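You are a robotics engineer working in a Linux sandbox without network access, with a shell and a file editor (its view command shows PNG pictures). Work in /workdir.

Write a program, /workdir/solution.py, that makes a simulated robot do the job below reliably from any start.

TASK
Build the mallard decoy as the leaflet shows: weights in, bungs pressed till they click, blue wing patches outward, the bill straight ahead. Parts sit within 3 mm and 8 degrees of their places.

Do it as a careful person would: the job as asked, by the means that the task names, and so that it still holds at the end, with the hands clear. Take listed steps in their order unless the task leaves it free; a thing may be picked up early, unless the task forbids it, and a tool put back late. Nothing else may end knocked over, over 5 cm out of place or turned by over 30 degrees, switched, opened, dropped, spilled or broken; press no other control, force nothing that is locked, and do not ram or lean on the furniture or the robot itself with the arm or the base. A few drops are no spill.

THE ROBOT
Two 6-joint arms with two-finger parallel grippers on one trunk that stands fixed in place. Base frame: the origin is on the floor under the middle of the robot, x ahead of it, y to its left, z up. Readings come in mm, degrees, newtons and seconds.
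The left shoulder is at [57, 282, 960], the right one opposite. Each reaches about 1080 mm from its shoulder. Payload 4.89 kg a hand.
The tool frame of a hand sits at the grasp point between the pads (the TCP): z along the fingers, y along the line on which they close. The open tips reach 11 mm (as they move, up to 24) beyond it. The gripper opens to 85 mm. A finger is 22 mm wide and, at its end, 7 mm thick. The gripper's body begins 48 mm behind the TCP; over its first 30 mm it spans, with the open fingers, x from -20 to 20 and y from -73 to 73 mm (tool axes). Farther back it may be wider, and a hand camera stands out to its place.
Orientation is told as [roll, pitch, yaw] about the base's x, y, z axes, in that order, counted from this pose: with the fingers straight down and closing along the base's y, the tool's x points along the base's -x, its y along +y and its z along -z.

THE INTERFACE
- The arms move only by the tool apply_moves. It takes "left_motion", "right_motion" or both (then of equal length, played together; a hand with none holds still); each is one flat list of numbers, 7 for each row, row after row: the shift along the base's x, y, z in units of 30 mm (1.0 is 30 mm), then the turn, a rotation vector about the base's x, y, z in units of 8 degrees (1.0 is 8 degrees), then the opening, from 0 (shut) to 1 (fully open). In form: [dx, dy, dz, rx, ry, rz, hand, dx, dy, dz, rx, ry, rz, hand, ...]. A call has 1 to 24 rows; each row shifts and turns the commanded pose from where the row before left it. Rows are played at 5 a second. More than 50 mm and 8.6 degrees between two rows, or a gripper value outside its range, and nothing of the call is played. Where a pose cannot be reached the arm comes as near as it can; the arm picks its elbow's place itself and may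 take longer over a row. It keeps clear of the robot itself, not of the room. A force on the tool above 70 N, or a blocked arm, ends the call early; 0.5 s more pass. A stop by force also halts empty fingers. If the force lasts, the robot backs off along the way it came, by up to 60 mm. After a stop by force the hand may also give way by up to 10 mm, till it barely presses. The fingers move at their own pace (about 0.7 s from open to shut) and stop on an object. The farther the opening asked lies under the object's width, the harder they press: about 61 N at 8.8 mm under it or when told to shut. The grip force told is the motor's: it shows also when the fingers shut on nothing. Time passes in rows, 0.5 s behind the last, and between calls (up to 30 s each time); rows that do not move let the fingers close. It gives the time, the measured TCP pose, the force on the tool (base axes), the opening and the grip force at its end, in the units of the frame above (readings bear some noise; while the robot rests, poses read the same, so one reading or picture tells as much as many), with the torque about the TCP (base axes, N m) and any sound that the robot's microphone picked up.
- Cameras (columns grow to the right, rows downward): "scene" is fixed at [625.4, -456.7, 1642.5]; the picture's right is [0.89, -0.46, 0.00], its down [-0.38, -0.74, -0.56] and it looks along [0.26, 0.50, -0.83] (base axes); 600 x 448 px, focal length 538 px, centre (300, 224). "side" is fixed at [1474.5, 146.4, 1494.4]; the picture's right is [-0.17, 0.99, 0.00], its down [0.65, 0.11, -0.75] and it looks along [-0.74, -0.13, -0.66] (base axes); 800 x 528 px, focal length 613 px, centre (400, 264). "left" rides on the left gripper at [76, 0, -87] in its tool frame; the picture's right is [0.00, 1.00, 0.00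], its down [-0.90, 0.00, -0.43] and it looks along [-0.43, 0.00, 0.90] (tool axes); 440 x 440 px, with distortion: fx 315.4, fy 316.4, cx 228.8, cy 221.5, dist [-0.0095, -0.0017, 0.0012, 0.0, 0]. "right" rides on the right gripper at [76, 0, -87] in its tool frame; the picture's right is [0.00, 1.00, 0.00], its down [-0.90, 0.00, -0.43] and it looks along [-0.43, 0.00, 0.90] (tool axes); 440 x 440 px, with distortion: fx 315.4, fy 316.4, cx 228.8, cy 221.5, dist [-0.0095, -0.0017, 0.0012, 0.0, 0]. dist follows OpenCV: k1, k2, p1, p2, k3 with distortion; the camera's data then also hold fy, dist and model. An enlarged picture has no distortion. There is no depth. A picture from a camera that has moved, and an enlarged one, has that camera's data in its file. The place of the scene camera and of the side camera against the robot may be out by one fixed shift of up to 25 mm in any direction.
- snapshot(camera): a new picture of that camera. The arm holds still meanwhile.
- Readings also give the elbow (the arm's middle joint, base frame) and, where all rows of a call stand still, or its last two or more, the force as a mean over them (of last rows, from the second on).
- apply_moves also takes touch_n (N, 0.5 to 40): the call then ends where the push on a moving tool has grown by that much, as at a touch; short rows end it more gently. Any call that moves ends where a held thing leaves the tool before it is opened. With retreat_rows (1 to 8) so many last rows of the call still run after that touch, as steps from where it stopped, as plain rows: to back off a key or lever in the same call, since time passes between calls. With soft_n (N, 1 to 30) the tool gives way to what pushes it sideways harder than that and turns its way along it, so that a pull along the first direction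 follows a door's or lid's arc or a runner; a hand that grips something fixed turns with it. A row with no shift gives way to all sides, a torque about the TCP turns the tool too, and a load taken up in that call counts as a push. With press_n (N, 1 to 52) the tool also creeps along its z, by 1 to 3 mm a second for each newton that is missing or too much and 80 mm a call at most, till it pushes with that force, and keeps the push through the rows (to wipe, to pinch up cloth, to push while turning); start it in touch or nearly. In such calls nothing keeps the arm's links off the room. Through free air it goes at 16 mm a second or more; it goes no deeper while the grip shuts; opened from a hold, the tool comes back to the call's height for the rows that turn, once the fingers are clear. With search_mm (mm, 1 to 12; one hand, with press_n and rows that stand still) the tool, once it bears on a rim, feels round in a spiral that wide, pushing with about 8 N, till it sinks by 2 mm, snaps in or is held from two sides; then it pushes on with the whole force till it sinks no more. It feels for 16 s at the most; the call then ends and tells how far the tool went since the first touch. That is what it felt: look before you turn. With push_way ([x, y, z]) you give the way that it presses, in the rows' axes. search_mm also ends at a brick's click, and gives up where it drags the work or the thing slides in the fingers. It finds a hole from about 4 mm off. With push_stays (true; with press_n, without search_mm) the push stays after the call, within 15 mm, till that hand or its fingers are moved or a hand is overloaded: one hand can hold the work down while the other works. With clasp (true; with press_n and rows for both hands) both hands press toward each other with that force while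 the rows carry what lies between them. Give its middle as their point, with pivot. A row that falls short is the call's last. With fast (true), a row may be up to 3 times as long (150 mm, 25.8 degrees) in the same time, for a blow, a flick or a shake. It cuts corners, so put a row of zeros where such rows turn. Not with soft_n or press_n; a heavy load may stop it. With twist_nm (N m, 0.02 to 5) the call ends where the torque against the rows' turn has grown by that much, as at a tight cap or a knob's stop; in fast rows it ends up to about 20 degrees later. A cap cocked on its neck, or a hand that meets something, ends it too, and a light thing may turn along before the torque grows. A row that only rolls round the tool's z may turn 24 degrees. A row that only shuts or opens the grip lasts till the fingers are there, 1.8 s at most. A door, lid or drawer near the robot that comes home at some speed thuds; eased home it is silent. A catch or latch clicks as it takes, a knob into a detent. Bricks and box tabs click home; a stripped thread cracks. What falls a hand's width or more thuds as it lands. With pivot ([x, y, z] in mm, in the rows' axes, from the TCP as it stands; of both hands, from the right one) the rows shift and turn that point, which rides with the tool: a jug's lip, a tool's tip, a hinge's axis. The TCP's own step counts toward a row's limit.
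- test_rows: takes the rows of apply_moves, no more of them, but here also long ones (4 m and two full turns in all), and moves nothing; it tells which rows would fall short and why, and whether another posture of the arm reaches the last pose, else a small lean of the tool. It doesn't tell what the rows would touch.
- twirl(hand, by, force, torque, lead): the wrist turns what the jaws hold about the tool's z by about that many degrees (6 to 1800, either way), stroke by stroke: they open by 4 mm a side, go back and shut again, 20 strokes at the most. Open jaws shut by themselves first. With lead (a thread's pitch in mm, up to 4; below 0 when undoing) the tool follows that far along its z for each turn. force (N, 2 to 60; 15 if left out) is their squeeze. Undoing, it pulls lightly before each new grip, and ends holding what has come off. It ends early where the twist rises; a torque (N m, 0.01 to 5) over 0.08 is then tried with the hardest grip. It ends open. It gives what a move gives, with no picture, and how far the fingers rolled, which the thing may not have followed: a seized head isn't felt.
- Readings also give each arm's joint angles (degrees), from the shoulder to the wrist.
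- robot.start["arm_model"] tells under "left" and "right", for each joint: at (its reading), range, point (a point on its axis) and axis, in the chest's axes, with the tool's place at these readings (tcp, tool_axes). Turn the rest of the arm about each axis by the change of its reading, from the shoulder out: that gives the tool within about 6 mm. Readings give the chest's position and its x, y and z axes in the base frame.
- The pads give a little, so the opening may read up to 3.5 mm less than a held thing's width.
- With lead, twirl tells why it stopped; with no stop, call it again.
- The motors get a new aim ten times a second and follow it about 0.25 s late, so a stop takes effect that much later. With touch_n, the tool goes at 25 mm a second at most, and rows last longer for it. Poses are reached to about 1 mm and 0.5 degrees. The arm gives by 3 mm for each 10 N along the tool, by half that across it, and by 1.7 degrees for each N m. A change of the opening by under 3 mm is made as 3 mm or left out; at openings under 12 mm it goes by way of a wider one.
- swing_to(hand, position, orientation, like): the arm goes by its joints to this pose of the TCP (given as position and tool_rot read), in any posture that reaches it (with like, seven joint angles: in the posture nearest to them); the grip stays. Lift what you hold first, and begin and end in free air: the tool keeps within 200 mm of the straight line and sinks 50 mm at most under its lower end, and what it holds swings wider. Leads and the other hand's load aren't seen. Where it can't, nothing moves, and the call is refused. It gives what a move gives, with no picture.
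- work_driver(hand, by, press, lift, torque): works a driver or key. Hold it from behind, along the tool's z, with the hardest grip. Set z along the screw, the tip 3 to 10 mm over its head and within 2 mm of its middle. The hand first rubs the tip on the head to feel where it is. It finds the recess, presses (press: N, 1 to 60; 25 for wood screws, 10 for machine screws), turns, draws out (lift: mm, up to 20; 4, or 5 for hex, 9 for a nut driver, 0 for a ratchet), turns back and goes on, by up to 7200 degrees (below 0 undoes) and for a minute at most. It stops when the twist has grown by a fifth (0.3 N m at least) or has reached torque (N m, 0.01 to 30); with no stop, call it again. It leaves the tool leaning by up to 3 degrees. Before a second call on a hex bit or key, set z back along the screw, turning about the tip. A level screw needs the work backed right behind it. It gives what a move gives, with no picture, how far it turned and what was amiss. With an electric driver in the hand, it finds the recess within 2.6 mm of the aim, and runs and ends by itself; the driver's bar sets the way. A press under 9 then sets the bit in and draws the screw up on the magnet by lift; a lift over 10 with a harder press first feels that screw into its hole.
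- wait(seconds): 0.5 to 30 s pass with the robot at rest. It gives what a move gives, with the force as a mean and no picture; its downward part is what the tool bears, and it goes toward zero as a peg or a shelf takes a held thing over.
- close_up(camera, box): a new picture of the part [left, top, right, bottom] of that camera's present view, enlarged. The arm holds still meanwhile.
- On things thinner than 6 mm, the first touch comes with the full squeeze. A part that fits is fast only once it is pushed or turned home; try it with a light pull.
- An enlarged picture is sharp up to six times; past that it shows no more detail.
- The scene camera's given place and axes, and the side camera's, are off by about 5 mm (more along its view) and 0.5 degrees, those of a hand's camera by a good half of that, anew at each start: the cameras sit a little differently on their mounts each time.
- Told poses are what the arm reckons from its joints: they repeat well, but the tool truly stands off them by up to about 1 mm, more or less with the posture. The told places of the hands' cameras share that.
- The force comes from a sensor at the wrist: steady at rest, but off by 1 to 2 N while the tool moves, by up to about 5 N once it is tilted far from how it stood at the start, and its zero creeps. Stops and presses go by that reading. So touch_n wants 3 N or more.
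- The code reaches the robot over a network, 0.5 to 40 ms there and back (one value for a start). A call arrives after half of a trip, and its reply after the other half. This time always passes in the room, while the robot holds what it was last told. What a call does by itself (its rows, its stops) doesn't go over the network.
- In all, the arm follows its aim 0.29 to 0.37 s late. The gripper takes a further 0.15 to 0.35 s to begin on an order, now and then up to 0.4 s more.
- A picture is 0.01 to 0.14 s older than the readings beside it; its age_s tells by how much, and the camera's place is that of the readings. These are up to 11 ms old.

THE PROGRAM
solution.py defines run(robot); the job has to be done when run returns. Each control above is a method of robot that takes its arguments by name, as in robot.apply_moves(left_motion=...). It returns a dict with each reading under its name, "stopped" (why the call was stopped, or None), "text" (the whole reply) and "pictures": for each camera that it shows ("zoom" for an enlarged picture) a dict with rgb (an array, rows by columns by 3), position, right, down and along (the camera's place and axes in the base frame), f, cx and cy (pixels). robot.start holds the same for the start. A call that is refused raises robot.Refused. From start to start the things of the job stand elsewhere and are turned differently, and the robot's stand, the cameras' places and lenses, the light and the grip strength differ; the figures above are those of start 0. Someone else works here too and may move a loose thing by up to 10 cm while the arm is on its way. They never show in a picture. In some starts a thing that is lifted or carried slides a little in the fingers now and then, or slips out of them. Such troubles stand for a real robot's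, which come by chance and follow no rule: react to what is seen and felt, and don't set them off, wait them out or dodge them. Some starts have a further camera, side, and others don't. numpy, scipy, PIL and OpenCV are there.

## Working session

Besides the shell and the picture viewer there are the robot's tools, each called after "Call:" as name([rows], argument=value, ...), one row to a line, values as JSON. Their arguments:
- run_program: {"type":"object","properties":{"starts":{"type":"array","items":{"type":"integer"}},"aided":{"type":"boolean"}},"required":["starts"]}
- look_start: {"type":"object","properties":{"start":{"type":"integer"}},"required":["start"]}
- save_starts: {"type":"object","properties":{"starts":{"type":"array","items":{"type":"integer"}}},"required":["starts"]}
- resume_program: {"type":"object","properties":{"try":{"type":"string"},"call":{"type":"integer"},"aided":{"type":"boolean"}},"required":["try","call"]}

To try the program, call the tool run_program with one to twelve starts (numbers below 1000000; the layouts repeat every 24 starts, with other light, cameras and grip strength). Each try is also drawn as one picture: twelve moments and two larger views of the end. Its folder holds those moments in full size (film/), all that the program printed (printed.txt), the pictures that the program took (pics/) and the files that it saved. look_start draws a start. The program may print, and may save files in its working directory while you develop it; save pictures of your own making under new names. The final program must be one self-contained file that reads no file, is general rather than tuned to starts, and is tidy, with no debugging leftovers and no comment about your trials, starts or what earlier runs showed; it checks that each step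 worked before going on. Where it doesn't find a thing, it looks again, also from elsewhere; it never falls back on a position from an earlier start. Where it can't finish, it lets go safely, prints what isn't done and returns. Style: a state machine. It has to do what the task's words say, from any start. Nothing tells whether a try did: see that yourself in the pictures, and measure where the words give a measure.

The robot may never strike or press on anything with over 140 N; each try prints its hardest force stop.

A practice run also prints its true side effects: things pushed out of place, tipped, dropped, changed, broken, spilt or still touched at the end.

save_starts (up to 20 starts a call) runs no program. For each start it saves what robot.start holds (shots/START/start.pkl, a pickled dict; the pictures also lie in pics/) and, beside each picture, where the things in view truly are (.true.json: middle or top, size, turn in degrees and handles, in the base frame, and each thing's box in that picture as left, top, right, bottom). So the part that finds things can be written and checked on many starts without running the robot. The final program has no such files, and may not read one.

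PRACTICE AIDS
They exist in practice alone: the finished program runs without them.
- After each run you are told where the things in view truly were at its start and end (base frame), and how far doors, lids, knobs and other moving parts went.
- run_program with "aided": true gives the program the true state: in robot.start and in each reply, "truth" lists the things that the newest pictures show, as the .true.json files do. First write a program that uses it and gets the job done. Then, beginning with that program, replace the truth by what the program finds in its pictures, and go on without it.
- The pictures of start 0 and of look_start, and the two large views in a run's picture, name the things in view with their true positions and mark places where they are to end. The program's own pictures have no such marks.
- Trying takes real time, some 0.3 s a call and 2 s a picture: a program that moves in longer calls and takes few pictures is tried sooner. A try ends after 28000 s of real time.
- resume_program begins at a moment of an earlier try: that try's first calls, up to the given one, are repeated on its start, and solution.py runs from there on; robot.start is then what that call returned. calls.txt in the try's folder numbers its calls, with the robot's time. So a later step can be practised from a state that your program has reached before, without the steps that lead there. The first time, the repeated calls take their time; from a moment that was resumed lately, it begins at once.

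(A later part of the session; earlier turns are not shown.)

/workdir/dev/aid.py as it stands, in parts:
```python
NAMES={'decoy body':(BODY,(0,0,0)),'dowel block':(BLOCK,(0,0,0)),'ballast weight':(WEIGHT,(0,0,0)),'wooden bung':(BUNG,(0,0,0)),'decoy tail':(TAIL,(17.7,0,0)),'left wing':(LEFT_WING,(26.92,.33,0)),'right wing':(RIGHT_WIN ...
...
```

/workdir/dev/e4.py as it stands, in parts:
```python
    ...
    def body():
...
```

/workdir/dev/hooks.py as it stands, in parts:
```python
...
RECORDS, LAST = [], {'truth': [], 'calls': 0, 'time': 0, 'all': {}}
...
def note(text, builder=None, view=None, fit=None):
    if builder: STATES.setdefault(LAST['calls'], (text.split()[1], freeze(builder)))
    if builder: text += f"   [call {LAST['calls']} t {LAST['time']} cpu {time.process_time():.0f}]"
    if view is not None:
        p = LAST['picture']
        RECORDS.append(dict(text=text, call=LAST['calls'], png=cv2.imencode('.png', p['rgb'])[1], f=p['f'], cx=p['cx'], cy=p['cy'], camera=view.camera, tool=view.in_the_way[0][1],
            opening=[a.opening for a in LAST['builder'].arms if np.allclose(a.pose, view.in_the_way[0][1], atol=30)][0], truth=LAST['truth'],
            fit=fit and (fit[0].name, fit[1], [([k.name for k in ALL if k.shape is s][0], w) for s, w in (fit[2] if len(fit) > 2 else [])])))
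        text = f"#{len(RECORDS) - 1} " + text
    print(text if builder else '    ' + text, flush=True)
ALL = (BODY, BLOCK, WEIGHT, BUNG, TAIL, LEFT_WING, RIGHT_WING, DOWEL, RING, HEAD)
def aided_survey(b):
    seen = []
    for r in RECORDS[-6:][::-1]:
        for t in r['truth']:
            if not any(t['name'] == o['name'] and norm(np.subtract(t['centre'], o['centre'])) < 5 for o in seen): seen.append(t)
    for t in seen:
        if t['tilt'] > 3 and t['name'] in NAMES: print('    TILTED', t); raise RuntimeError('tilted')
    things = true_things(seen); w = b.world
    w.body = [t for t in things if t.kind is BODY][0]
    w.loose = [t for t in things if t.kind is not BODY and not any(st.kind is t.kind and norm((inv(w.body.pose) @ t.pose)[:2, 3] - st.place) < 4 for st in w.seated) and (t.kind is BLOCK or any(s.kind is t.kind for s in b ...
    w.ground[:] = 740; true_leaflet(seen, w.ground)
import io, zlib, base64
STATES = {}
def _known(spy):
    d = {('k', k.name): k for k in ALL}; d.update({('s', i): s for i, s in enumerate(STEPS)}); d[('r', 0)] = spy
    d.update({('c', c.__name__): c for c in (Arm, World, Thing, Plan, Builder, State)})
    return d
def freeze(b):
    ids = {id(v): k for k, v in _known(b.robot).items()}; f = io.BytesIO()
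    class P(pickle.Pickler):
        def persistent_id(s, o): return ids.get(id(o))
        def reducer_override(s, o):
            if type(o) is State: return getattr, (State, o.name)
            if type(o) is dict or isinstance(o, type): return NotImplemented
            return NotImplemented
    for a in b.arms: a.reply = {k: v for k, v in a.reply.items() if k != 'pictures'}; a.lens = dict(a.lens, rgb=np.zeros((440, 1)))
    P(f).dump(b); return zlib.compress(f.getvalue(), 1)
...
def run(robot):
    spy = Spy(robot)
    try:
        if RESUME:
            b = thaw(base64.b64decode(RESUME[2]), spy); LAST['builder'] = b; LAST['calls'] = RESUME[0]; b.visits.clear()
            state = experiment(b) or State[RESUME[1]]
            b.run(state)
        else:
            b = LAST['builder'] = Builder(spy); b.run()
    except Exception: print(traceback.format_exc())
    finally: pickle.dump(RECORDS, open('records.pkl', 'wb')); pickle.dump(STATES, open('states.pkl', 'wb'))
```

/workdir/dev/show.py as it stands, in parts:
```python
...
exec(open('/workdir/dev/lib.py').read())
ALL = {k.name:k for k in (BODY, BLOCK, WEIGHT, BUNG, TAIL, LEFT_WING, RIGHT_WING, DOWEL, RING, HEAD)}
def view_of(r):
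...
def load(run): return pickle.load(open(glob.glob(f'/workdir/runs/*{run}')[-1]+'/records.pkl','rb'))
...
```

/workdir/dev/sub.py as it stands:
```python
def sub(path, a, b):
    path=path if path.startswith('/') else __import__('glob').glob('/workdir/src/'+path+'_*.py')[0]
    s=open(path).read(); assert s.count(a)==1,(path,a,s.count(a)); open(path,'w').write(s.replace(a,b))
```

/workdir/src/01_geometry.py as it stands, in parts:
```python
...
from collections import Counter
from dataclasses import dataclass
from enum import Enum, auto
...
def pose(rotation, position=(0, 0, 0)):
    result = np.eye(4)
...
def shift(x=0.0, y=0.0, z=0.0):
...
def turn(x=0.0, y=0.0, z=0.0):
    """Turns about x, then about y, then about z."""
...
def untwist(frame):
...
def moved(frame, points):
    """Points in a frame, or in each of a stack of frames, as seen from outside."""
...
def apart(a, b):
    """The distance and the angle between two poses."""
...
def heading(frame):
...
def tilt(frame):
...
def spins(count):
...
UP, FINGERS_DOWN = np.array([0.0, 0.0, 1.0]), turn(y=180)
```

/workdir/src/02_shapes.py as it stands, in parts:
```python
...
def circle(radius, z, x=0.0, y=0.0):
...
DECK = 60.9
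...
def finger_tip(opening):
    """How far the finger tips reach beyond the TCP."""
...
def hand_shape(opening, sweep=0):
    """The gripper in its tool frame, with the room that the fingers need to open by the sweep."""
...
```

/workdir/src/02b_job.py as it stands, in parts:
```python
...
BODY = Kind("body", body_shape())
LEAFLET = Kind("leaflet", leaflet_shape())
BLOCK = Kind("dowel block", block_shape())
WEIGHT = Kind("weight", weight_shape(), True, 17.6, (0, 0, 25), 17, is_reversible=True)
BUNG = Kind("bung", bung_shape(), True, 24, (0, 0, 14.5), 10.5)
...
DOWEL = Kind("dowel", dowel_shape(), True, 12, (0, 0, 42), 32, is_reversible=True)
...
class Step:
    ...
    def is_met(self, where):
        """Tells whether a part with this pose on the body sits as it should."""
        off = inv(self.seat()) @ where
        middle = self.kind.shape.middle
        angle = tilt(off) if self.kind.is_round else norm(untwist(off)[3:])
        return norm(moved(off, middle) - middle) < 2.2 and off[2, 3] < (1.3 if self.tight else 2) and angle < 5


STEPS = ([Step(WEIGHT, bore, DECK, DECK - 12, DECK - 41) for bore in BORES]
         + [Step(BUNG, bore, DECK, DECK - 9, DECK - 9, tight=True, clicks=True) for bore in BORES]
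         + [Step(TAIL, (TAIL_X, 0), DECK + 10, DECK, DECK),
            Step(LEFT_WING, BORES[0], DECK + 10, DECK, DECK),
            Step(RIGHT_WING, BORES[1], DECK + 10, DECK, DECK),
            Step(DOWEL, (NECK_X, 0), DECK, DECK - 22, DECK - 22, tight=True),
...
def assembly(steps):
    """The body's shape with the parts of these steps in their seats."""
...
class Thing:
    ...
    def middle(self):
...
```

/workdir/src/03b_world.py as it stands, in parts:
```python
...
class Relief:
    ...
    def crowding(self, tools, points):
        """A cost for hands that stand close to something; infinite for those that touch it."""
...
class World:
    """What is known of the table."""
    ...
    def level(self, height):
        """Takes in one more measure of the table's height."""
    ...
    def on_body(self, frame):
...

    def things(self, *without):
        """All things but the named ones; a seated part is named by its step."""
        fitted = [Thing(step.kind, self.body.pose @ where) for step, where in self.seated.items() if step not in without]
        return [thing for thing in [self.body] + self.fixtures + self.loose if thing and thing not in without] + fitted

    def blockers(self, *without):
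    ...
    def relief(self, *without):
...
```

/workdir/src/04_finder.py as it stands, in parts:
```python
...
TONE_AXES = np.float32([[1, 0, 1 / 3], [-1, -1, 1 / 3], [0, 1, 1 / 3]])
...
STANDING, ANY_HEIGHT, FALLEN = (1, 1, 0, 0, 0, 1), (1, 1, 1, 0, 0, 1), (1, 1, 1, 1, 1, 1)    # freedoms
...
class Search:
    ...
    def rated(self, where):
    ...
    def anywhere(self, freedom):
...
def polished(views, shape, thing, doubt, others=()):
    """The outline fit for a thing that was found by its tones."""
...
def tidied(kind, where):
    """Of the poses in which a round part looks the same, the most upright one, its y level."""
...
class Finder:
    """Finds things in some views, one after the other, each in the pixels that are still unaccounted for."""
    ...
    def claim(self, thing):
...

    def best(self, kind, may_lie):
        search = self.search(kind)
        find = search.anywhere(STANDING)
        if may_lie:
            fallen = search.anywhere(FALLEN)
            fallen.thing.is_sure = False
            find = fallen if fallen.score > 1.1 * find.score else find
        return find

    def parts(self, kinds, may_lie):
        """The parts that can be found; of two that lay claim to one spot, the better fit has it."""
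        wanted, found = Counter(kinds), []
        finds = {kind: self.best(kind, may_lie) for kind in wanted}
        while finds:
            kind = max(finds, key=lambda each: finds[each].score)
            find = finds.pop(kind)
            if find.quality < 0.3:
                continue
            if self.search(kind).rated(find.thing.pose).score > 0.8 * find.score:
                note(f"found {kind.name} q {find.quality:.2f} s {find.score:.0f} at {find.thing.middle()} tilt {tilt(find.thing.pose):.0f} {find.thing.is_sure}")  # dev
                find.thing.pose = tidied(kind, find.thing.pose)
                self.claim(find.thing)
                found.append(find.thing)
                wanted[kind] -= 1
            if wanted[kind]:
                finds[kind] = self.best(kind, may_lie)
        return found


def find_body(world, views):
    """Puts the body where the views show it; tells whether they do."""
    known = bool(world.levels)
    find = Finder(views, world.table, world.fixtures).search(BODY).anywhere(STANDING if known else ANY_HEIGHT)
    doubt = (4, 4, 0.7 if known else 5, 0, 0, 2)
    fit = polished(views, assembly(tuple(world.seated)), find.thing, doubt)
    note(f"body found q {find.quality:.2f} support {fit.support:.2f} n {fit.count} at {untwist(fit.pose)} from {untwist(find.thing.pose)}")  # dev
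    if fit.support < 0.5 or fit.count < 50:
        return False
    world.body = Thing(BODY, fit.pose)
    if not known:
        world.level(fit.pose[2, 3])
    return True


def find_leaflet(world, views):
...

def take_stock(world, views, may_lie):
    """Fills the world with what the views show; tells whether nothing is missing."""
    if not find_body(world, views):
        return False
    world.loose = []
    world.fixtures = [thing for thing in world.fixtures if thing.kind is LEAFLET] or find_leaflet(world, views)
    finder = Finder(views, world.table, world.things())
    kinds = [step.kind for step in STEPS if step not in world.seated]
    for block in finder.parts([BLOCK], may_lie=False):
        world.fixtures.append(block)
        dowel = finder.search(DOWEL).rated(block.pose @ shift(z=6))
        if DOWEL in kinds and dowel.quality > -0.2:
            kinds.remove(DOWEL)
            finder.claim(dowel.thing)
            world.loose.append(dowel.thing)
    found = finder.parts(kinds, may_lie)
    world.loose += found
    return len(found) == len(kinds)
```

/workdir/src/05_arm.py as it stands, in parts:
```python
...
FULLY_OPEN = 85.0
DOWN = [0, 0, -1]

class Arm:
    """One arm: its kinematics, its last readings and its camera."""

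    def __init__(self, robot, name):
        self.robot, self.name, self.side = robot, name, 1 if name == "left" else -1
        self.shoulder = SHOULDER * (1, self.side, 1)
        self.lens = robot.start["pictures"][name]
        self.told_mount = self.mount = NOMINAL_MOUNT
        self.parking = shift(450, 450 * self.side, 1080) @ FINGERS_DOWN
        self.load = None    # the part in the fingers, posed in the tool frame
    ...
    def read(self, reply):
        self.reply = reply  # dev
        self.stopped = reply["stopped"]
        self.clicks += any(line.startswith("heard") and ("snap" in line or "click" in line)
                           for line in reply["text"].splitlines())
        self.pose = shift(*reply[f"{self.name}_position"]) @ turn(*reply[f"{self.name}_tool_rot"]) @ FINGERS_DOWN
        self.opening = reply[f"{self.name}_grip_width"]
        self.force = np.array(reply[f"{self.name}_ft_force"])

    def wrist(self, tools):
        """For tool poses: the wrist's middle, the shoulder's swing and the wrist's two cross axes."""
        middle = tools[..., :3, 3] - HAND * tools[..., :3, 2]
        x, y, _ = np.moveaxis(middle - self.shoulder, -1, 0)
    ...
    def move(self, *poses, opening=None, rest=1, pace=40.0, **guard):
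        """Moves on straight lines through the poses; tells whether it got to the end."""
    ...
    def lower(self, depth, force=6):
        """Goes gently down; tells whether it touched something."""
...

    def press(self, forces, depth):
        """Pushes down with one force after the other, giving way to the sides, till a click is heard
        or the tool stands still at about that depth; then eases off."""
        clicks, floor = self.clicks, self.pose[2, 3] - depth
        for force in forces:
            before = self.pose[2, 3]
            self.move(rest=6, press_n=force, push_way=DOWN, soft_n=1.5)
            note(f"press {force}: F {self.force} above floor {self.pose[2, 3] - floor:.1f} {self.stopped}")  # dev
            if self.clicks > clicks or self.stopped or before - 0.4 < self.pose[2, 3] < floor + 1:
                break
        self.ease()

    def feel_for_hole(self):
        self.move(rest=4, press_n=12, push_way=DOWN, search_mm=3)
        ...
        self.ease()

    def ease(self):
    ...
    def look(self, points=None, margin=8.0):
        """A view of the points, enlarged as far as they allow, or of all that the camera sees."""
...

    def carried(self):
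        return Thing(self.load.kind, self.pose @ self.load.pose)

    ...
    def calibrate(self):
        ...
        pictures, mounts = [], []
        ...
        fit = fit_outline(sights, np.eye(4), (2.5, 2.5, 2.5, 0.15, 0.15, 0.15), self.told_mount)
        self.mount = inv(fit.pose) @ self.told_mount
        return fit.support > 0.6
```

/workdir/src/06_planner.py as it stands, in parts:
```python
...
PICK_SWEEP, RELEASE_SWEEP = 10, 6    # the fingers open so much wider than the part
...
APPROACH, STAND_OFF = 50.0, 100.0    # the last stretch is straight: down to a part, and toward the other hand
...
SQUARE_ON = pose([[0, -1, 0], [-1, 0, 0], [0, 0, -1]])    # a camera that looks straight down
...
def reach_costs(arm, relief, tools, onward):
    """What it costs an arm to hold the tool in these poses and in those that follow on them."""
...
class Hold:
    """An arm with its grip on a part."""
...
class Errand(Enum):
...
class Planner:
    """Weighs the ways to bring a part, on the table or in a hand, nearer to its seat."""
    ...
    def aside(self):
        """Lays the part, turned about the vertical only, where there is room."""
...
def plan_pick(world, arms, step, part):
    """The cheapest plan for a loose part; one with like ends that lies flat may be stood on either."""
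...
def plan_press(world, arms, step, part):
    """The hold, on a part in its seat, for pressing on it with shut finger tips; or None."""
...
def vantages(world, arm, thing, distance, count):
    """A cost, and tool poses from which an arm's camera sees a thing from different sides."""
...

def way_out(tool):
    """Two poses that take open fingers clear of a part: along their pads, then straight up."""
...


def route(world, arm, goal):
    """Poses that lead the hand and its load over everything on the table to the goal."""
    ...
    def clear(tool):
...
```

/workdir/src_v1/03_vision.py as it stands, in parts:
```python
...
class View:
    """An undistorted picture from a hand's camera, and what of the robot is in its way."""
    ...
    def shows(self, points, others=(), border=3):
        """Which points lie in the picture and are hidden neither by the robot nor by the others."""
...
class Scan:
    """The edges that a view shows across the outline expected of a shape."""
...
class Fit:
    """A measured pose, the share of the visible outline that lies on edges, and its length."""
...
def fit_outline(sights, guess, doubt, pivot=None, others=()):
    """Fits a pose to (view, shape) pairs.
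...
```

```bash
cd /workdir && python3 - <<'E'
exec(open('/workdir/dev/sub.py').read())
sub('05','''class Arm:
''','''class Mishap(Exception):
    """A part has slipped out of the fingers, or an arm did not get where it was sent."""


class Arm:
''')
sub('05','''        self.force = np.array(reply[f"{self.name}_ft_force"])
''','''        self.force = np.array(reply[f"{self.name}_ft_force"])
        if self.load and (self.opening < 4 or "left the tool" in (self.stopped or "")):
            self.load = None
            raise Mishap
''')
P='/workdir/src/05_arm.py'; s=open(P).read()
a=s.index("    def press(self"); b=s.index("    def feel_for_hole")
s=s[:a]+'''    def press(self, forces, depth=np.inf):
        """Pushes down with one force after the other, giving way to the sides, till the tool is that
        deep or has followed up a click; then eases off."""
        clicks, floor = self.clicks, self.pose[2, 3] - depth
        for force in forces:
            clicked = self.clicks > clicks
            self.move(rest=6, press_n=force, push_way=DOWN, soft_n=1.5)
            note(f"press {force}: F {self.force} z {self.pose[2, 3]:.1f} above floor {self.pose[2, 3] - floor:.1f} {self.stopped}")  # dev
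            if clicked or self.stopped or self.pose[2, 3] < floor:
                break
        self.ease()

'''+s[b:]
s=s.replace('''    def carried(self):''','''    def foresee(self, tool):
        """A view that tells what the camera would have in sight with the tool in this pose."""
        in_the_way = [(hand_shape(round(self.opening)), tool), (self.load.kind.shape, tool @ self.load.pose)]
        return View(self.lens, tool @ self.mount, in_the_way)

    def carried(self):''')
s=s.replace('''        self.mount = inv(fit.pose) @ self.told_mount
        return fit.support > 0.6''','''        self.mount = inv(fit.pose) @ self.told_mount if fit.support > 0.6 else self.told_mount
        return fit.support > 0.6''')
open(P,'w').write(s)

sub('02b','''        return norm(moved(off, middle) - middle) < 2.2 and off[2, 3] < (1.3 if self.tight else 2) and angle < 5
''','''        return norm(moved(off, middle) - middle) < 2.4 and angle < 5

    def is_begun(self, where):
        """Tells whether a part with this pose on the body stands straight in the mouth of its bore."""
        return norm(where[:2, 3] - self.place) < 2.5 and where[2, 3] < self.meets - 1 and tilt(where) < 7
''')
sub('03b','''    def things(self, *without):''','''    def open_steps(self):
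        return [step for step in STEPS if step not in self.seated]

    def landmarks(self, *without):
        """The shape of the body with the parts that sit fast in it, and the things that may hide it."""
        fast = tuple(step for step in self.seated if step.tight)
        return assembly(fast), self.blockers(self.body, *fast, *without)

    def things(self, *without):''')
sub('06','''def way_out(tool):''','''def seat_vantage(world, arm, seat, over):
    """A tool pose at or beside the one over the seat, where the held part hides little of the body."""
    (shape, others), relief = world.landmarks(), world.relief()
    tools = np.array([over] + [shift(*spin[:2, 0] * way) @ over for way in (40, 80) for spin in spins(8)])
    costs = reach_costs(arm, relief, tools, tools) + relief.crowding(tools, arm.points())
    for index, tool in enumerate(tools):
        marks = Scan(arm.foresee(tool), shape, world.body.pose, seat, 0, others).points
        costs[index] += apart(over, tool)[0] / 4 - min(np.sum(norm(marks - seat[:3, 3], axis=1) < 75), 100)
    return tools[costs.argmin()]


def way_out(tool):''')

F='/workdir/src/04_finder.py'
s=open(F).read()
a=s.index("    def best(self, kind"); b=s.index("    def parts(self")
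s=s[:a]+'''    def confirms(self, thing, least=0.3):
        """Claims a thing if it is where it was expected."""
        there = self.search(thing.kind).rated(thing.pose).quality > least
        if there:
            self.claim(thing)
        return there

    def best(self, kind, may_lie):
        search = self.search(kind)
        finds = [search.anywhere(STANDING)] + [search.anywhere(FALLEN) for _ in range(2 * may_lie)]
        return max(finds, key=lambda find: find.score)

'''+s[b:]
s=s.replace("""                find.thing.pose = tidied(kind, find.thing.pose)
""","""                find.thing.is_sure = not may_lie
""")
a=s.index("def take_stock")
s=s[:a]+'''def take_stock(world, views, may_lie):
    """Fills the world with what the views show; tells whether nothing is missing."""
    if not find_body(world, views):
        return False
    earlier, world.loose = world.loose, []
    world.fixtures = [thing for thing in world.fixtures if thing.kind is LEAFLET] or find_leaflet(world, views)
    finder, wanted = Finder(views, world.table, world.things()), Counter(step.kind for step in world.open_steps())
    blocks = finder.parts([BLOCK], may_lie=False)
    world.fixtures += blocks
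    expected = [(Thing(DOWEL, block.pose @ shift(z=6)), -0.2) for block in blocks]
    for part, least in expected + [(part, 0.3) for part in earlier if part.is_sure]:
        if wanted[part.kind] and finder.confirms(part, least):
            wanted[part.kind] -= 1
            world.loose.append(part)
    found = finder.parts(list(wanted.elements()), may_lie)
    world.loose += found
    return len(found) == sum(wanted.values())


def identify(world, part, wide_views, close_views):
    """The fit for a part that may lie in any way."""
    find = Finder(wide_views, world.table, world.things(part)).best(part.kind, may_lie=True)
    return polished(close_views, part.kind.shape, find.thing, (3, 3, 3, 10, 10, 10), world.blockers(part))


def shows_weight(world, view, step):
    """Tells whether the bore shows the blue grey of a weight's top rather than its own brown."""
    seat, tones = world.body.pose @ step.seat(), []
    top = np.concatenate([circle(radius, 30) for radius in (2, 4, 6)])
    for points in (moved(seat, top), moved(seat, circle(13, DECK - step.home + 1.2))):
        points = points[view.shows(points, world.blockers(step))]
        if len(points) < 10:
            return False
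        tones.append(np.median(np.log(view.read(view.image, points[None])[0] + 12) @ TONE_AXES, 0))
    redder, bluer, _ = tones[0] - tones[1]
    note(f"bore: {bluer - redder:.2f}")  # dev
    return bluer - redder > -0.1
'''
open(F,'w').write(s)
E
cat > src/07_machine.py <<'E'


# ---------------------------------------------------------------------------------- the state machine

class State(Enum):
    CALIBRATE = auto()    # find how the hand cameras sit
    SURVEY = auto()       # look over the whole table
    PEER = auto()         # look for weights that have fallen into the bores
    PLAN = auto()         # choose what to do next
    EXAMINE = auto()      # find how a part lies, from close by
    FETCH = auto()        # go over the part and measure it
    GRASP = auto()
    CARRY = auto()        # measure the part in the fingers and take it on its way
    HAND_OVER = auto()
    SET_DOWN = auto()
    ALIGN = auto()        # measure the body and bring the part over its seat
    SEEK_BODY = auto()    # the body is not where it was
    SEAT = auto()
    CHECK = auto()        # measure the part that was let go
    PRESS = auto()        # push a tight part home with the finger tips
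    RECOVER = auto()      # after a mishap
    INSPECT = auto()      # look the finished decoy over
    FINISH = auto()
    GIVE_UP = auto()
    END = auto()


MOST_VISITS = {State.SURVEY: 8, State.PLAN: 60, State.CARRY: 30}    # within one step; to other states 15
LIGHT_PUSH, PINCHED_PUSH, FIRM_PUSH = [12], [24, 32, 32], [12, 24, 32, 40, 46, 52, 52]
STATIONS = [[(760, 460, -15, 10), (830, 330, -10, 10), (830, 220, -75, -20), (860, 20, -60, -15)],
            [(770, 440, 0, 0), (860, 400, -8, 0), (860, 230, -18, 0), (860, 60, -30, 0)]]    # x, y, spin, lean


class Builder:
    """Each state is the method of its name, and returns the next state."""

    def __init__(self, robot):
        self.robot, self.world = robot, World()
        self.arms = [Arm(robot, "left"), Arm(robot, "right")]
        self.arm = self.arms[0]    # the arm at work
        self.step = STEPS[0]       # the step in hand, its part and the plan for it
        self.part = self.job = None
        self.pressed = set()       # the steps whose part has clicked or has had the full push
        self.visits = Counter()

    def run(self, state=State.CALIBRATE):
        while state is not State.END:
            self.visits[len(self.world.seated), state] += 1
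            if self.tries(state) > MOST_VISITS.get(state, 15):
                state = State.GIVE_UP
            note(f"== {state.name} {self.step.kind.name}", self)  # dev
            try:
                state = getattr(self, state.name.lower())()
            except Mishap:
                state = State.RECOVER
            except self.robot.Refused:
                note(traceback.format_exc())  # dev
                state = State.GIVE_UP

    def tries(self, state):
        return self.visits[len(self.world.seated), state]

    # ------------------------------------------------------------------ moves

    def go(self, arm, goal, opening=None):
        arm.move(*route(self.world, arm, goal), opening=opening, rest=2, pace=28 if arm.load else 40)
        distance, angle = apart(arm.pose, goal)
        if arm.stopped or distance > 5 or angle > 4:
            note(f"astray {distance:.1f} {angle:.1f} {arm.stopped} {arm.reply['text'][:600]}")  # dev
            self.arm = next((each for each in self.arms if each.load), arm)
            raise Mishap

    def travel(self, arm, goal, opening=None):
        """Takes the other arm out of the way, and this one to the goal."""
        for other in self.arms:
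            if other is not arm and apart(other.pose, other.parking)[0] > 20:
                self.go(other, other.parking)
        self.arm = arm
        self.go(arm, goal, None if arm.load else opening)

    def close_on(self, hold, part, *path):
        """Leads the open fingers round the part and shuts them; tells whether they hold it."""
        arm = hold.arm
        arm.move(*path, pace=10, touch_n=6, rest=2)
        note(f"at grasp: off {untwist(inv(path[-1]) @ arm.pose)} force {arm.force} {arm.stopped}")  # dev
        if apart(arm.pose, path[-1])[0] < 2.5:
            held = inv(arm.pose) @ part.pose
            arm.move(opening=0)
            note(f"shut: {arm.opening} of {hold.width:.1f} force {arm.force} {untwist(inv(path[-1]) @ arm.pose)}")  # dev
            if abs(arm.opening - hold.width) < 3.5:
                arm.load = Thing(part.kind, held)
                return True
            arm.move(opening=hold.width + PICK_SWEEP)
        return False

    def let_go(self):
        """Opens the fingers and takes them clear of the part."""
        arm = self.arm
        self.part, arm.load = arm.carried(), None
        self.world.loose.append(self.part)
        arm.move(opening=arm.opening + RELEASE_SWEEP, rest=2)
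        arm.move(*way_out(arm.pose), pace=15, rest=2)

    def weigh_load(self):
        arm, part = self.arm, self.arm.carried()
        return Planner(self.world, self.arms, self.step, part, part.pose, Hold(arm, inv(arm.load.pose), arm.opening))

    def set_aside(self):
        """Plans to be rid of the part in the fingers, however it may be held."""
        self.job = self.weigh_load().aside()
        return State.SET_DOWN if self.job.errand else State.GIVE_UP

    def over_seat(self, height):
        """The tool pose that holds the load over its seat, its underside at this height."""
        spin = heading(self.world.on_body(self.arm.carried().pose)) if self.arm.load.kind.is_round else 0
        return self.world.body.pose @ self.step.seat(height) @ turn(z=spin) @ inv(self.arm.load.pose)

    def load_height(self):
        return self.world.on_body(self.arm.carried().pose)[2, 3]

    # ------------------------------------------------------------------ looks

    def look_around(self, thing, distance, count):
        """Takes a camera to one side of the thing after the other; yields the arm at each."""
        arms = [self.arm] if self.arm.load else self.arms
        options = [(*vantages(self.world, arm, thing, distance, count), arm) for arm in arms]
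        cost, tools, arm = min(options, key=lambda option: option[0])
        note(f"look around {[round(o[0], 1) for o in options]}")  # dev
        for tool in tools if np.isfinite(cost) else []:
            self.travel(arm, tool, FULLY_OPEN)
            yield arm

    def look_at_seat(self, reach):
        around_seat = moved(self.world.body.pose @ self.step.seat(DECK), circle(reach, 0))
        return self.arm.look(np.r_[around_seat, self.arm.carried().points()] if self.arm.load else around_seat)

    def measure_load(self, view):
        """Fits the held part, also where it has slid in the fingers; tells whether it could."""
        arm, part, best = self.arm, self.arm.carried(), Fit(None, -1)
        pivot = arm.pose @ shift(z=finger_tip(arm.opening) - 6)
        for doubt in ((0.5, 0.4, 0.5, 1, 1, 1.5), (3, 0.5, 3, 3, 10, 4), (6, 1, 6, 4, 25, 6)):
            if best.support < 0.85:
                fit = fit_outline([(view, part.kind.shape)], part.pose, doubt, pivot, self.world.blockers())
                best = fit if fit.support > best.support + 0.1 else best
                note(f"load {doubt[0]}: {fit.support:.2f} n {fit.count} {untwist(inv(pivot) @ fit.pose @ inv(part.pose) @ pivot)}")  # dev
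        note("load", view=view, fit=(part.kind, best.pose, self.world.blockers()))  # dev
        if best.support > 0.42:
            arm.load.pose = inv(arm.pose) @ best.pose
        return best.support > 0.42

    def measure_body(self, view, doubt):
        """Fits the body; tells whether it is there.  A second look at little of it changes nothing."""
        world, (shape, others) = self.world, self.world.landmarks()
        if self.arm.load:
            others.append((self.arm.load.kind.shape, self.arm.carried().pose))
        guess = shift(*world.body.pose[:3, 3]) @ turn(z=heading(world.body.pose))
        pivot = guess @ self.step.seat(DECK)
        fit = fit_outline([(view, shape)], guess, np.array([1, 1, 0.4, 0, 0, 0.5]) * doubt, pivot, others)
        note(f"body {doubt}: {fit.support:.2f} n {fit.count} {untwist(inv(pivot) @ fit.pose @ inv(guess) @ pivot)} z {fit.pose[2, 3]:.1f}", view=view, fit=(BODY, fit.pose, others))  # dev
        if fit.count < 45:
            return doubt < 2
        if fit.support > 0.5:
            world.body.pose = fit.pose
            world.level(fit.pose[2, 3])
        return fit.support > 0.5

    def measure_seated(self, view, step, heights, *without):
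        """The best fit for a part that should be on its seat at one of these heights."""
        doubt = (0.7, 0.7, 1.5, 1, 1, 0) if step.kind.is_round else (1, 1, 1.5, 1, 1, 3)
        best, others = Fit(None), self.world.blockers(*without)
        for height in heights:
            fit = fit_outline([(view, step.kind.shape)], self.world.body.pose @ step.seat(height), doubt, None, others)
            best = fit if fit.count > 10 and fit.support > best.support + 0.06 else best
        if best.count:  # dev
            note(f"seated: {best.support:.2f} n {best.count} {untwist(inv(self.world.body.pose @ step.seat()) @ best.pose)}", view=view, fit=(step.kind, best.pose, others))  # dev
        return best

    # ------------------------------------------------------------------ states

    def calibrate(self):
        for arm in self.arms:
            ok = arm.calibrate()  # dev
            note(f"calibrated {ok} {untwist(inv(arm.told_mount) @ arm.mount)}")  # dev
            if not ok:  # dev
            #final if not arm.calibrate():
                arm.move(shift(x=120, z=max(1130 - arm.pose[2, 3], 0)) @ arm.pose)
                arm.calibrate()
        return State.SURVEY

    def survey(self):
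        world, views, again = self.world, [], self.world.body is not None
        if self.tries(State.SURVEY) % 3 == 0:
            world.loose = []
        for stations in STATIONS[::1 if self.tries(State.SURVEY) % 2 else -1]:
            may_lie = again or bool(views)
            for arm, (x, y, spin, lean) in product(sorted(self.arms, key=lambda arm: arm is not self.arm), stations):
                camera = shift(x, arm.side * y, BENCH_HEIGHT + 450) @ turn(y=-lean, z=arm.side * spin) @ SQUARE_ON
                self.travel(arm, camera @ inv(arm.mount), FULLY_OPEN)
                views.append(arm.look())
                note("survey", view=views[-1])  # dev
            if take_stock(world, views, may_lie):
                break
        compare(self)  # dev
        if not (world.body and world.body.is_sure):
            return State.SURVEY
        return State.PEER if again and self.step.kind is WEIGHT else State.PLAN

    def peer(self):
        world = self.world
        for step in world.open_steps():
            if step.kind is WEIGHT:
                mouth = Thing(BUNG, world.body.pose @ step.seat(DECK))
                for arm in self.look_around(mouth, 230, 1):
                    self.step, view = step, arm.look(mouth.points(), margin=70)
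                    if self.measure_body(view, 3) and shows_weight(world, view, step):
                        world.seated[step] = step.seat()
        return State.PLAN

    def plan(self):
        world, steps = self.world, self.world.open_steps()
        if not steps:
            return State.INSPECT
        self.step = steps[0]
        parts = [part for part in world.loose if part.kind is self.step.kind]
        if not world.body.is_sure:
            return State.SURVEY
        for self.part in parts:
            if not self.part.is_sure:
                return State.EXAMINE
        for step, self.part in product([step for step in steps if step.kind is self.step.kind], parts):
            where = world.on_body(self.part.pose)
            home = step in self.pressed or not step.tight or not step.clicks and where[2, 3] < step.home + 1
            if step.is_met(where) and home:
                world.loose.remove(self.part)
                world.seated[step] = where
                return State.PLAN
            if step.tight and step.is_begun(where):
                self.step = step
                return State.PRESS
        options = [(plan_pick(world, self.arms, self.step, part), part) for part in parts]
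        options = [(plan, part) for plan, part in options if plan.errand]
        if not options:
            return State.SURVEY
        self.job, self.part = min(options, key=lambda option: option[0].cost - 300 * (option[1].middle()[2] > world.table + DECK))
        self.part.pose = self.job.start
        note(f"plan {self.job.hold.arm.name} {self.job.errand} cost {self.job.cost:.1f} part {untwist(self.part.pose)} grip {untwist(self.job.hold.grip @ inv(FINGERS_DOWN))}")  # dev
        return State.FETCH

    def examine(self):
        world, part, wide_views, close_views = self.world, self.part, [], []
        for arm in self.look_around(part, 230, 3):
            wide_views.append(arm.look())
            note("examine wide", view=wide_views[-1])  # dev
            close_views.append(arm.look(part.points(), margin=22))
            note("examine close", view=close_views[-1])  # dev
        fit = identify(world, part, wide_views, close_views) if wide_views else Fit(None)
        if fit.support < 0.5:
            note(f"examined: {fit.support:.2f}")  # dev
            world.loose.remove(part)
            enough = sum(each.kind is part.kind for each in world.loose) >= sum(step.kind is part.kind for step in world.open_steps())
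            return State.PLAN if enough else State.SURVEY
        part.pose, part.is_sure = tidied(part.kind, fit.pose), True
        note(f"examined: {fit.support:.2f} n {fit.count} at {part.middle()} tilt {tilt(part.pose):.0f}")  # dev
        compare(self, part)  # dev
        return State.PLAN

    def fetch(self):
        hold, part = self.job.hold, self.part
        self.travel(hold.arm, way_out(part.pose @ hold.grip)[1], hold.width + PICK_SWEEP)
        view, others = hold.arm.look(part.points(), margin=14), self.world.blockers(part)
        spin = 0 if part.kind.is_round and tilt(part.pose) < 10 else 5
        fit = fit_outline([(view, part.kind.shape)], part.pose, (5, 5, 1.5, 0.2, 0.2, spin), shift(*part.middle()), others)
        note(f"fetch: {fit.support:.2f} n {fit.count} {untwist(inv(part.pose) @ fit.pose)}", view=view, fit=(part.kind, fit.pose, others))  # dev
        if fit.support < 0.5:
            self.world.missed.append(part.pose @ hold.grip)
            part.is_sure = False
            return State.PLAN
        distance, angle = apart(part.pose, fit.pose)
        part.pose = fit.pose
        return State.PLAN if distance > 5 or angle > 5 else State.GRASP

    def grasp(self):
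        arm, part, tool = self.arm, self.part, self.part.pose @ self.job.hold.grip
        if self.close_on(self.job.hold, part, *way_out(tool)[::-1], tool):
            self.world.loose.remove(part)
            arm.move(shift(z=APPROACH) @ arm.pose, pace=15, rest=2)
            return State.CARRY
        arm.move(*way_out(arm.pose), pace=15)
        self.world.missed.append(tool)
        part.is_sure = False
        return State.PLAN

    def carry(self):
        arm, step = self.arm, self.step
        if not any(self.measure_load(arm.look(arm.carried().points(), margin)) for margin in (8, 30)):
            return self.set_aside()
        self.job = self.weigh_load().best()
        note(f"carry {self.job.errand} cost {self.job.cost:.1f}")  # dev
        if self.job.errand is not Errand.SEAT:
            return {Errand.SET_DOWN: State.SET_DOWN, Errand.HAND_OVER: State.HAND_OVER}.get(self.job.errand, State.GIVE_UP)
        over = shift(z=step.meets - step.let_go + 35) @ self.job.goal @ self.job.hold.grip
        self.travel(arm, seat_vantage(self.world, arm, self.world.body.pose @ step.seat(DECK), over))
        return State.ALIGN

    def hand_over(self):
        giver, hold, taker = self.arm, self.job.taker, self.job.taker.arm
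        meeting, planned = self.job.goal @ self.job.hold.grip, giver.load.pose
        self.travel(giver, meeting @ shift(z=-STAND_OFF))
        self.go(taker, self.job.goal @ hold.grip @ shift(z=-STAND_OFF), hold.width + PICK_SWEEP)
        giver.move(meeting, pace=15, rest=2)
        measured = self.measure_load(giver.look(giver.carried().points()))
        distance, angle = apart(planned, giver.load.pose)
        if not measured or distance > 2 or angle > 4:
            giver.move(giver.pose @ shift(z=-STAND_OFF), pace=15)
            return State.CARRY
        part, views = giver.carried(), []
        for way in (STAND_OFF - 10, 35):
            taker.move(part.pose @ hold.grip @ shift(z=-way), pace=15, rest=2)
            views.append(taker.look(part.points()))
            note("taker", view=views[-1])  # dev
        fit = polished(views, part.kind.shape, part, (1.5, 1.5, 1.5, 1, 1, 1), [(hand_shape(round(giver.opening)), giver.pose)])
        note(f"taker sees {fit.support:.2f} n {fit.count} {untwist(inv(part.pose) @ fit.pose)}", view=views[-1], fit=(part.kind, fit.pose, []))  # dev
        part.pose = fit.pose if fit.support > 0.45 else part.pose
        tool = part.pose @ hold.grip
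        if self.close_on(hold, part, tool @ shift(z=-30), tool):
            self.arm, giver.load = taker, None
            giver.move(opening=giver.opening + RELEASE_SWEEP, rest=2)
        for arm in sorted(self.arms, key=lambda arm: arm is self.arm):
            arm.move(arm.pose @ shift(z=-STAND_OFF), pace=15, rest=2)
        return State.CARRY

    def set_down(self):
        arm, goal, planned = self.arm, self.job.goal, self.arm.load.pose
        self.travel(arm, shift(z=35) @ goal @ inv(planned))
        measured = self.measure_load(arm.look(arm.carried().points()))
        distance, angle = apart(planned, arm.load.pose)
        if measured and (distance > 3 or angle > 5):
            return State.CARRY
        if measured:
            arm.move(shift(z=12) @ goal @ inv(arm.load.pose), pace=15, rest=2)
        arm.lower(arm.carried().points()[:, 2].min() - self.world.table + (4 if measured else 15), force=4)
        note(f"set down: {arm.stopped} {untwist(arm.carried().pose)}")  # dev
        self.let_go()
        where = self.part.pose
        self.part.is_sure = measured and tilt(where) < 4 and abs(where[2, 3] - self.world.table) < 4
        if self.part.is_sure:
            self.part.pose = shift(*where[:2, 3], self.world.table) @ turn(z=heading(where))
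        return State.PLAN

    def align(self):
        arm, height, planned = self.arm, self.step.meets + 7, self.arm.load.pose
        for doubt in (4, 1, 1, 1):
            view = arm.look() if doubt > 1 else self.look_at_seat(45)
            measured = self.measure_load(view)
            distance, angle = apart(planned, arm.load.pose)
            if not measured or distance > 3 or angle > 5:
                break
            if not self.measure_body(view, doubt):
                return State.SEEK_BODY
            distance, angle = apart(arm.pose, self.over_seat(height))
            note(f"align off {distance:.2f} {angle:.2f}")  # dev
            if distance < 1.5 and angle < 2:
                return State.SEAT
            arm.move(self.over_seat(height + 20 * (distance > 35)), self.over_seat(height), pace=15, rest=2)
        arm.move(shift(z=25) @ arm.pose, pace=15, rest=2)
        return State.CARRY

    def seek_body(self):
        views = []
        for arm in self.look_around(self.world.body, 400, 3):
            views.append(arm.look())
            views[-1].in_the_way.append((arm.load.kind.shape, arm.carried().pose))
            note("seek", view=views[-1])  # dev
        return State.CARRY if views and find_body(self.world, views) else self.set_aside()

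    def seat(self):
        arm, step, clicks = self.arm, self.step, self.arm.clicks
        arm.move(self.over_seat(step.meets + 3), rest=2)
        note(f"over: {untwist(inv(self.world.body.pose @ step.seat(DECK)) @ arm.carried().pose)}")  # dev
        arm.lower(self.load_height() - step.let_go + 2.5)
        note(f"seat: {arm.stopped} height {self.load_height() - DECK:.2f} want {step.let_go - DECK:.1f} F {arm.force}")  # dev
        if self.load_height() > step.let_go + 1.2:
            arm.press(LIGHT_PUSH)
        if self.load_height() > step.meets - 0.7:
            arm.feel_for_hole()
        if step.tight:
            entered = self.load_height() < step.meets - 0.7
            if entered:
                arm.press(PINCHED_PUSH, np.inf if step.clicks else self.load_height() - step.home)
        else:
            self.measure_load(self.look_at_seat(45))
            entered = self.load_height() < step.let_go + 2.5
        note(f"seated at {untwist(inv(self.world.body.pose @ step.seat(DECK)) @ arm.carried().pose)}")  # dev
        if not entered:
            arm.move(shift(z=step.meets + 30 - self.load_height()) @ arm.pose, pace=10)
            return State.CARRY
        self.pressed -= {step}
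        if arm.clicks > clicks:
            self.pressed.add(step)
        self.let_go()
        return State.CHECK

    def check(self):
        world, step, part, view = self.world, self.step, self.part, self.look_at_seat(70)
        part.is_sure = False
        if not self.measure_body(view, 1.5):
            return State.SURVEY
        sunk = step.kind is WEIGHT
        fit = self.measure_seated(view, step, [step.let_go] if sunk else np.arange(step.home, step.meets, 4), part)
        if fit.support > (0.75 if sunk else 0.5):
            part.pose, part.is_sure = fit.pose, True
        elif sunk:
            world.loose.remove(part)
            if not shows_weight(world, view, step):
                return State.SURVEY
            world.seated[step] = step.seat()
        return State.PLAN

    def press(self):
        world, step, part = self.world, self.step, self.part
        hold, height = plan_press(world, self.arms, step, part), world.on_body(part.pose)[2, 3]
        if not hold:
            return State.GIVE_UP
        arm = hold.arm
        self.travel(arm, world.body.pose @ step.seat(height + 35) @ hold.grip, 0)
        if not self.measure_body(self.look_at_seat(70), 3):
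            return State.SURVEY
        arm.move(world.body.pose @ step.seat(height + 5) @ hold.grip, pace=15, rest=2)
        arm.lower(height - step.home + 8)
        arm.press(FIRM_PUSH)
        part.pose = world.body.pose @ step.seat(world.on_body(arm.pose @ inv(hold.grip))[2, 3])
        note(f"pressed to {untwist(inv(world.body.pose @ step.seat(DECK)) @ arm.pose @ inv(hold.grip))}")  # dev
        self.pressed.add(step)
        arm.move(shift(z=APPROACH) @ arm.pose, opening=40, pace=15, rest=2)
        return State.CHECK

    def recover(self):
        arm = self.arm
        arm.move(shift(z=APPROACH) @ arm.pose, pace=15, rest=2)
        return State.CARRY if arm.load else State.SURVEY

    def inspect(self):
        world, verdicts = self.world, {step: [] for step in STEPS if not step.kind.is_round}
        for arm in self.look_around(world.body, 380, 2):
            view = arm.look(world.body.points(), margin=40)
            if not self.measure_body(view, 2):
                return State.SURVEY
            for step, met in verdicts.items():
                fit = self.measure_seated(view, step, [step.home], step)
                met.append(fit.support > 0.45 and step.is_met(world.on_body(fit.pose)))
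        amiss = [step for step, met in verdicts.items() if met and not any(met)]
        for step in amiss:
            world.loose.append(Thing(step.kind, world.body.pose @ world.seated.pop(step), is_sure=False))
        return State.PLAN if amiss else State.FINISH

    def finish(self):
        self.travel(self.arm, self.arm.parking)
        print("The decoy is built.")
        return State.END

    def give_up(self):
        with suppress(Mishap, self.robot.Refused):
            if self.arm.load and self.set_aside() is State.SET_DOWN:
                self.set_down()
            if self.arm.load:
                self.arm.lower(self.arm.carried().points()[:, 2].min() - self.world.table + 5, force=4)
                self.let_go()
        with suppress(Mishap, self.robot.Refused):
            self.travel(self.arm, self.arm.parking)
        print("Not done:", ", ".join(step.kind.name for step in self.world.open_steps()) or "the last inspection")
        return State.END


def run(robot):
    Builder(robot).run()
E
python3 - <<'E'
exec(open('/workdir/dev/sub.py').read())
sub('07','''            ok = arm.calibrate()  # dev
            note(f"calibrated {ok} {untwist(inv(arm.told_mount) @ arm.mount)}")  # dev
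            if not ok:  # dev
            #final if not arm.calibrate():
''','''            if not arm.calibrate():
''')
sub('05',"        return fit.support > 0.6","        note(f\"calibrated {fit.support:.2f} {untwist(inv(self.told_mount) @ self.mount)}\")  # dev\n        return fit.support > 0.6")
sub('01',"from dataclasses","from contextlib import suppress\nfrom dataclasses")
sub('04','''    if fit.support < 0.5 or fit.count < 50:
        return False
''','''    if fit.support < 0.5 or fit.count < 50:
        if known:
            world.body.is_sure = False
        return False
''')
H='/workdir/dev/hooks.py'; s=open(H).read()
a=s.index("def aided_survey"); b=s.index("import io")
s=s[:a]+'''def compare(b, *parts):
    seen = []
    for r in RECORDS[-8:][::-1]:
        for t in r['truth']:
            if not any(t['name'] == o['name'] and norm(np.subtract(t['centre'], o['centre'])) < 5 for o in seen): seen.append(t)
    out = []
    for p in parts or b.world.things():
        c = [t for t in seen if t['name'] in NAMES and NAMES[t['name']][0] is p.kind]
        if c:
            t = min(c, key=lambda t: norm(p.middle() - t['centre'])); out.append(f"{p.kind.name} d{norm(p.middle() - t['centre']):.0f} t{t['tilt']}/{tilt(p.pose):.0f}")
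    if out: print('    TRUTH', ' | '.join(out))
'''+s[b:]
s=s.replace("ALL = (BODY, BLOCK,","ALL = (BODY, LEAFLET, BLOCK,").replace("(Arm, World, Thing, Plan, Builder, State)","(Arm, World, Thing, Plan, Hold, Errand, Builder, State)")
s=s.replace("if type(o) is State: return getattr, (State, o.name)","if type(o) in (State, Errand): return getattr, (type(o), o.name)")
s=s.replace("a.lens = dict(a.lens, rgb=np.zeros((440, 1)))","a.lens = dict(a.lens, rgb=np.zeros((440, 440, 3), np.uint8))")
s=s.replace("b.visits.clear()","b.visits.clear()")
s=s.replace("if builder: STATES.setdefault(","if builder: STATES.__setitem__(")
open(H,'w').write(s)
E
sed -i 's/for k in (BODY, BLOCK,/for k in (BODY, LEAFLET, BLOCK,/' dev/show.py; dev/build.sh dev
```

```text
2220 solution.py
```

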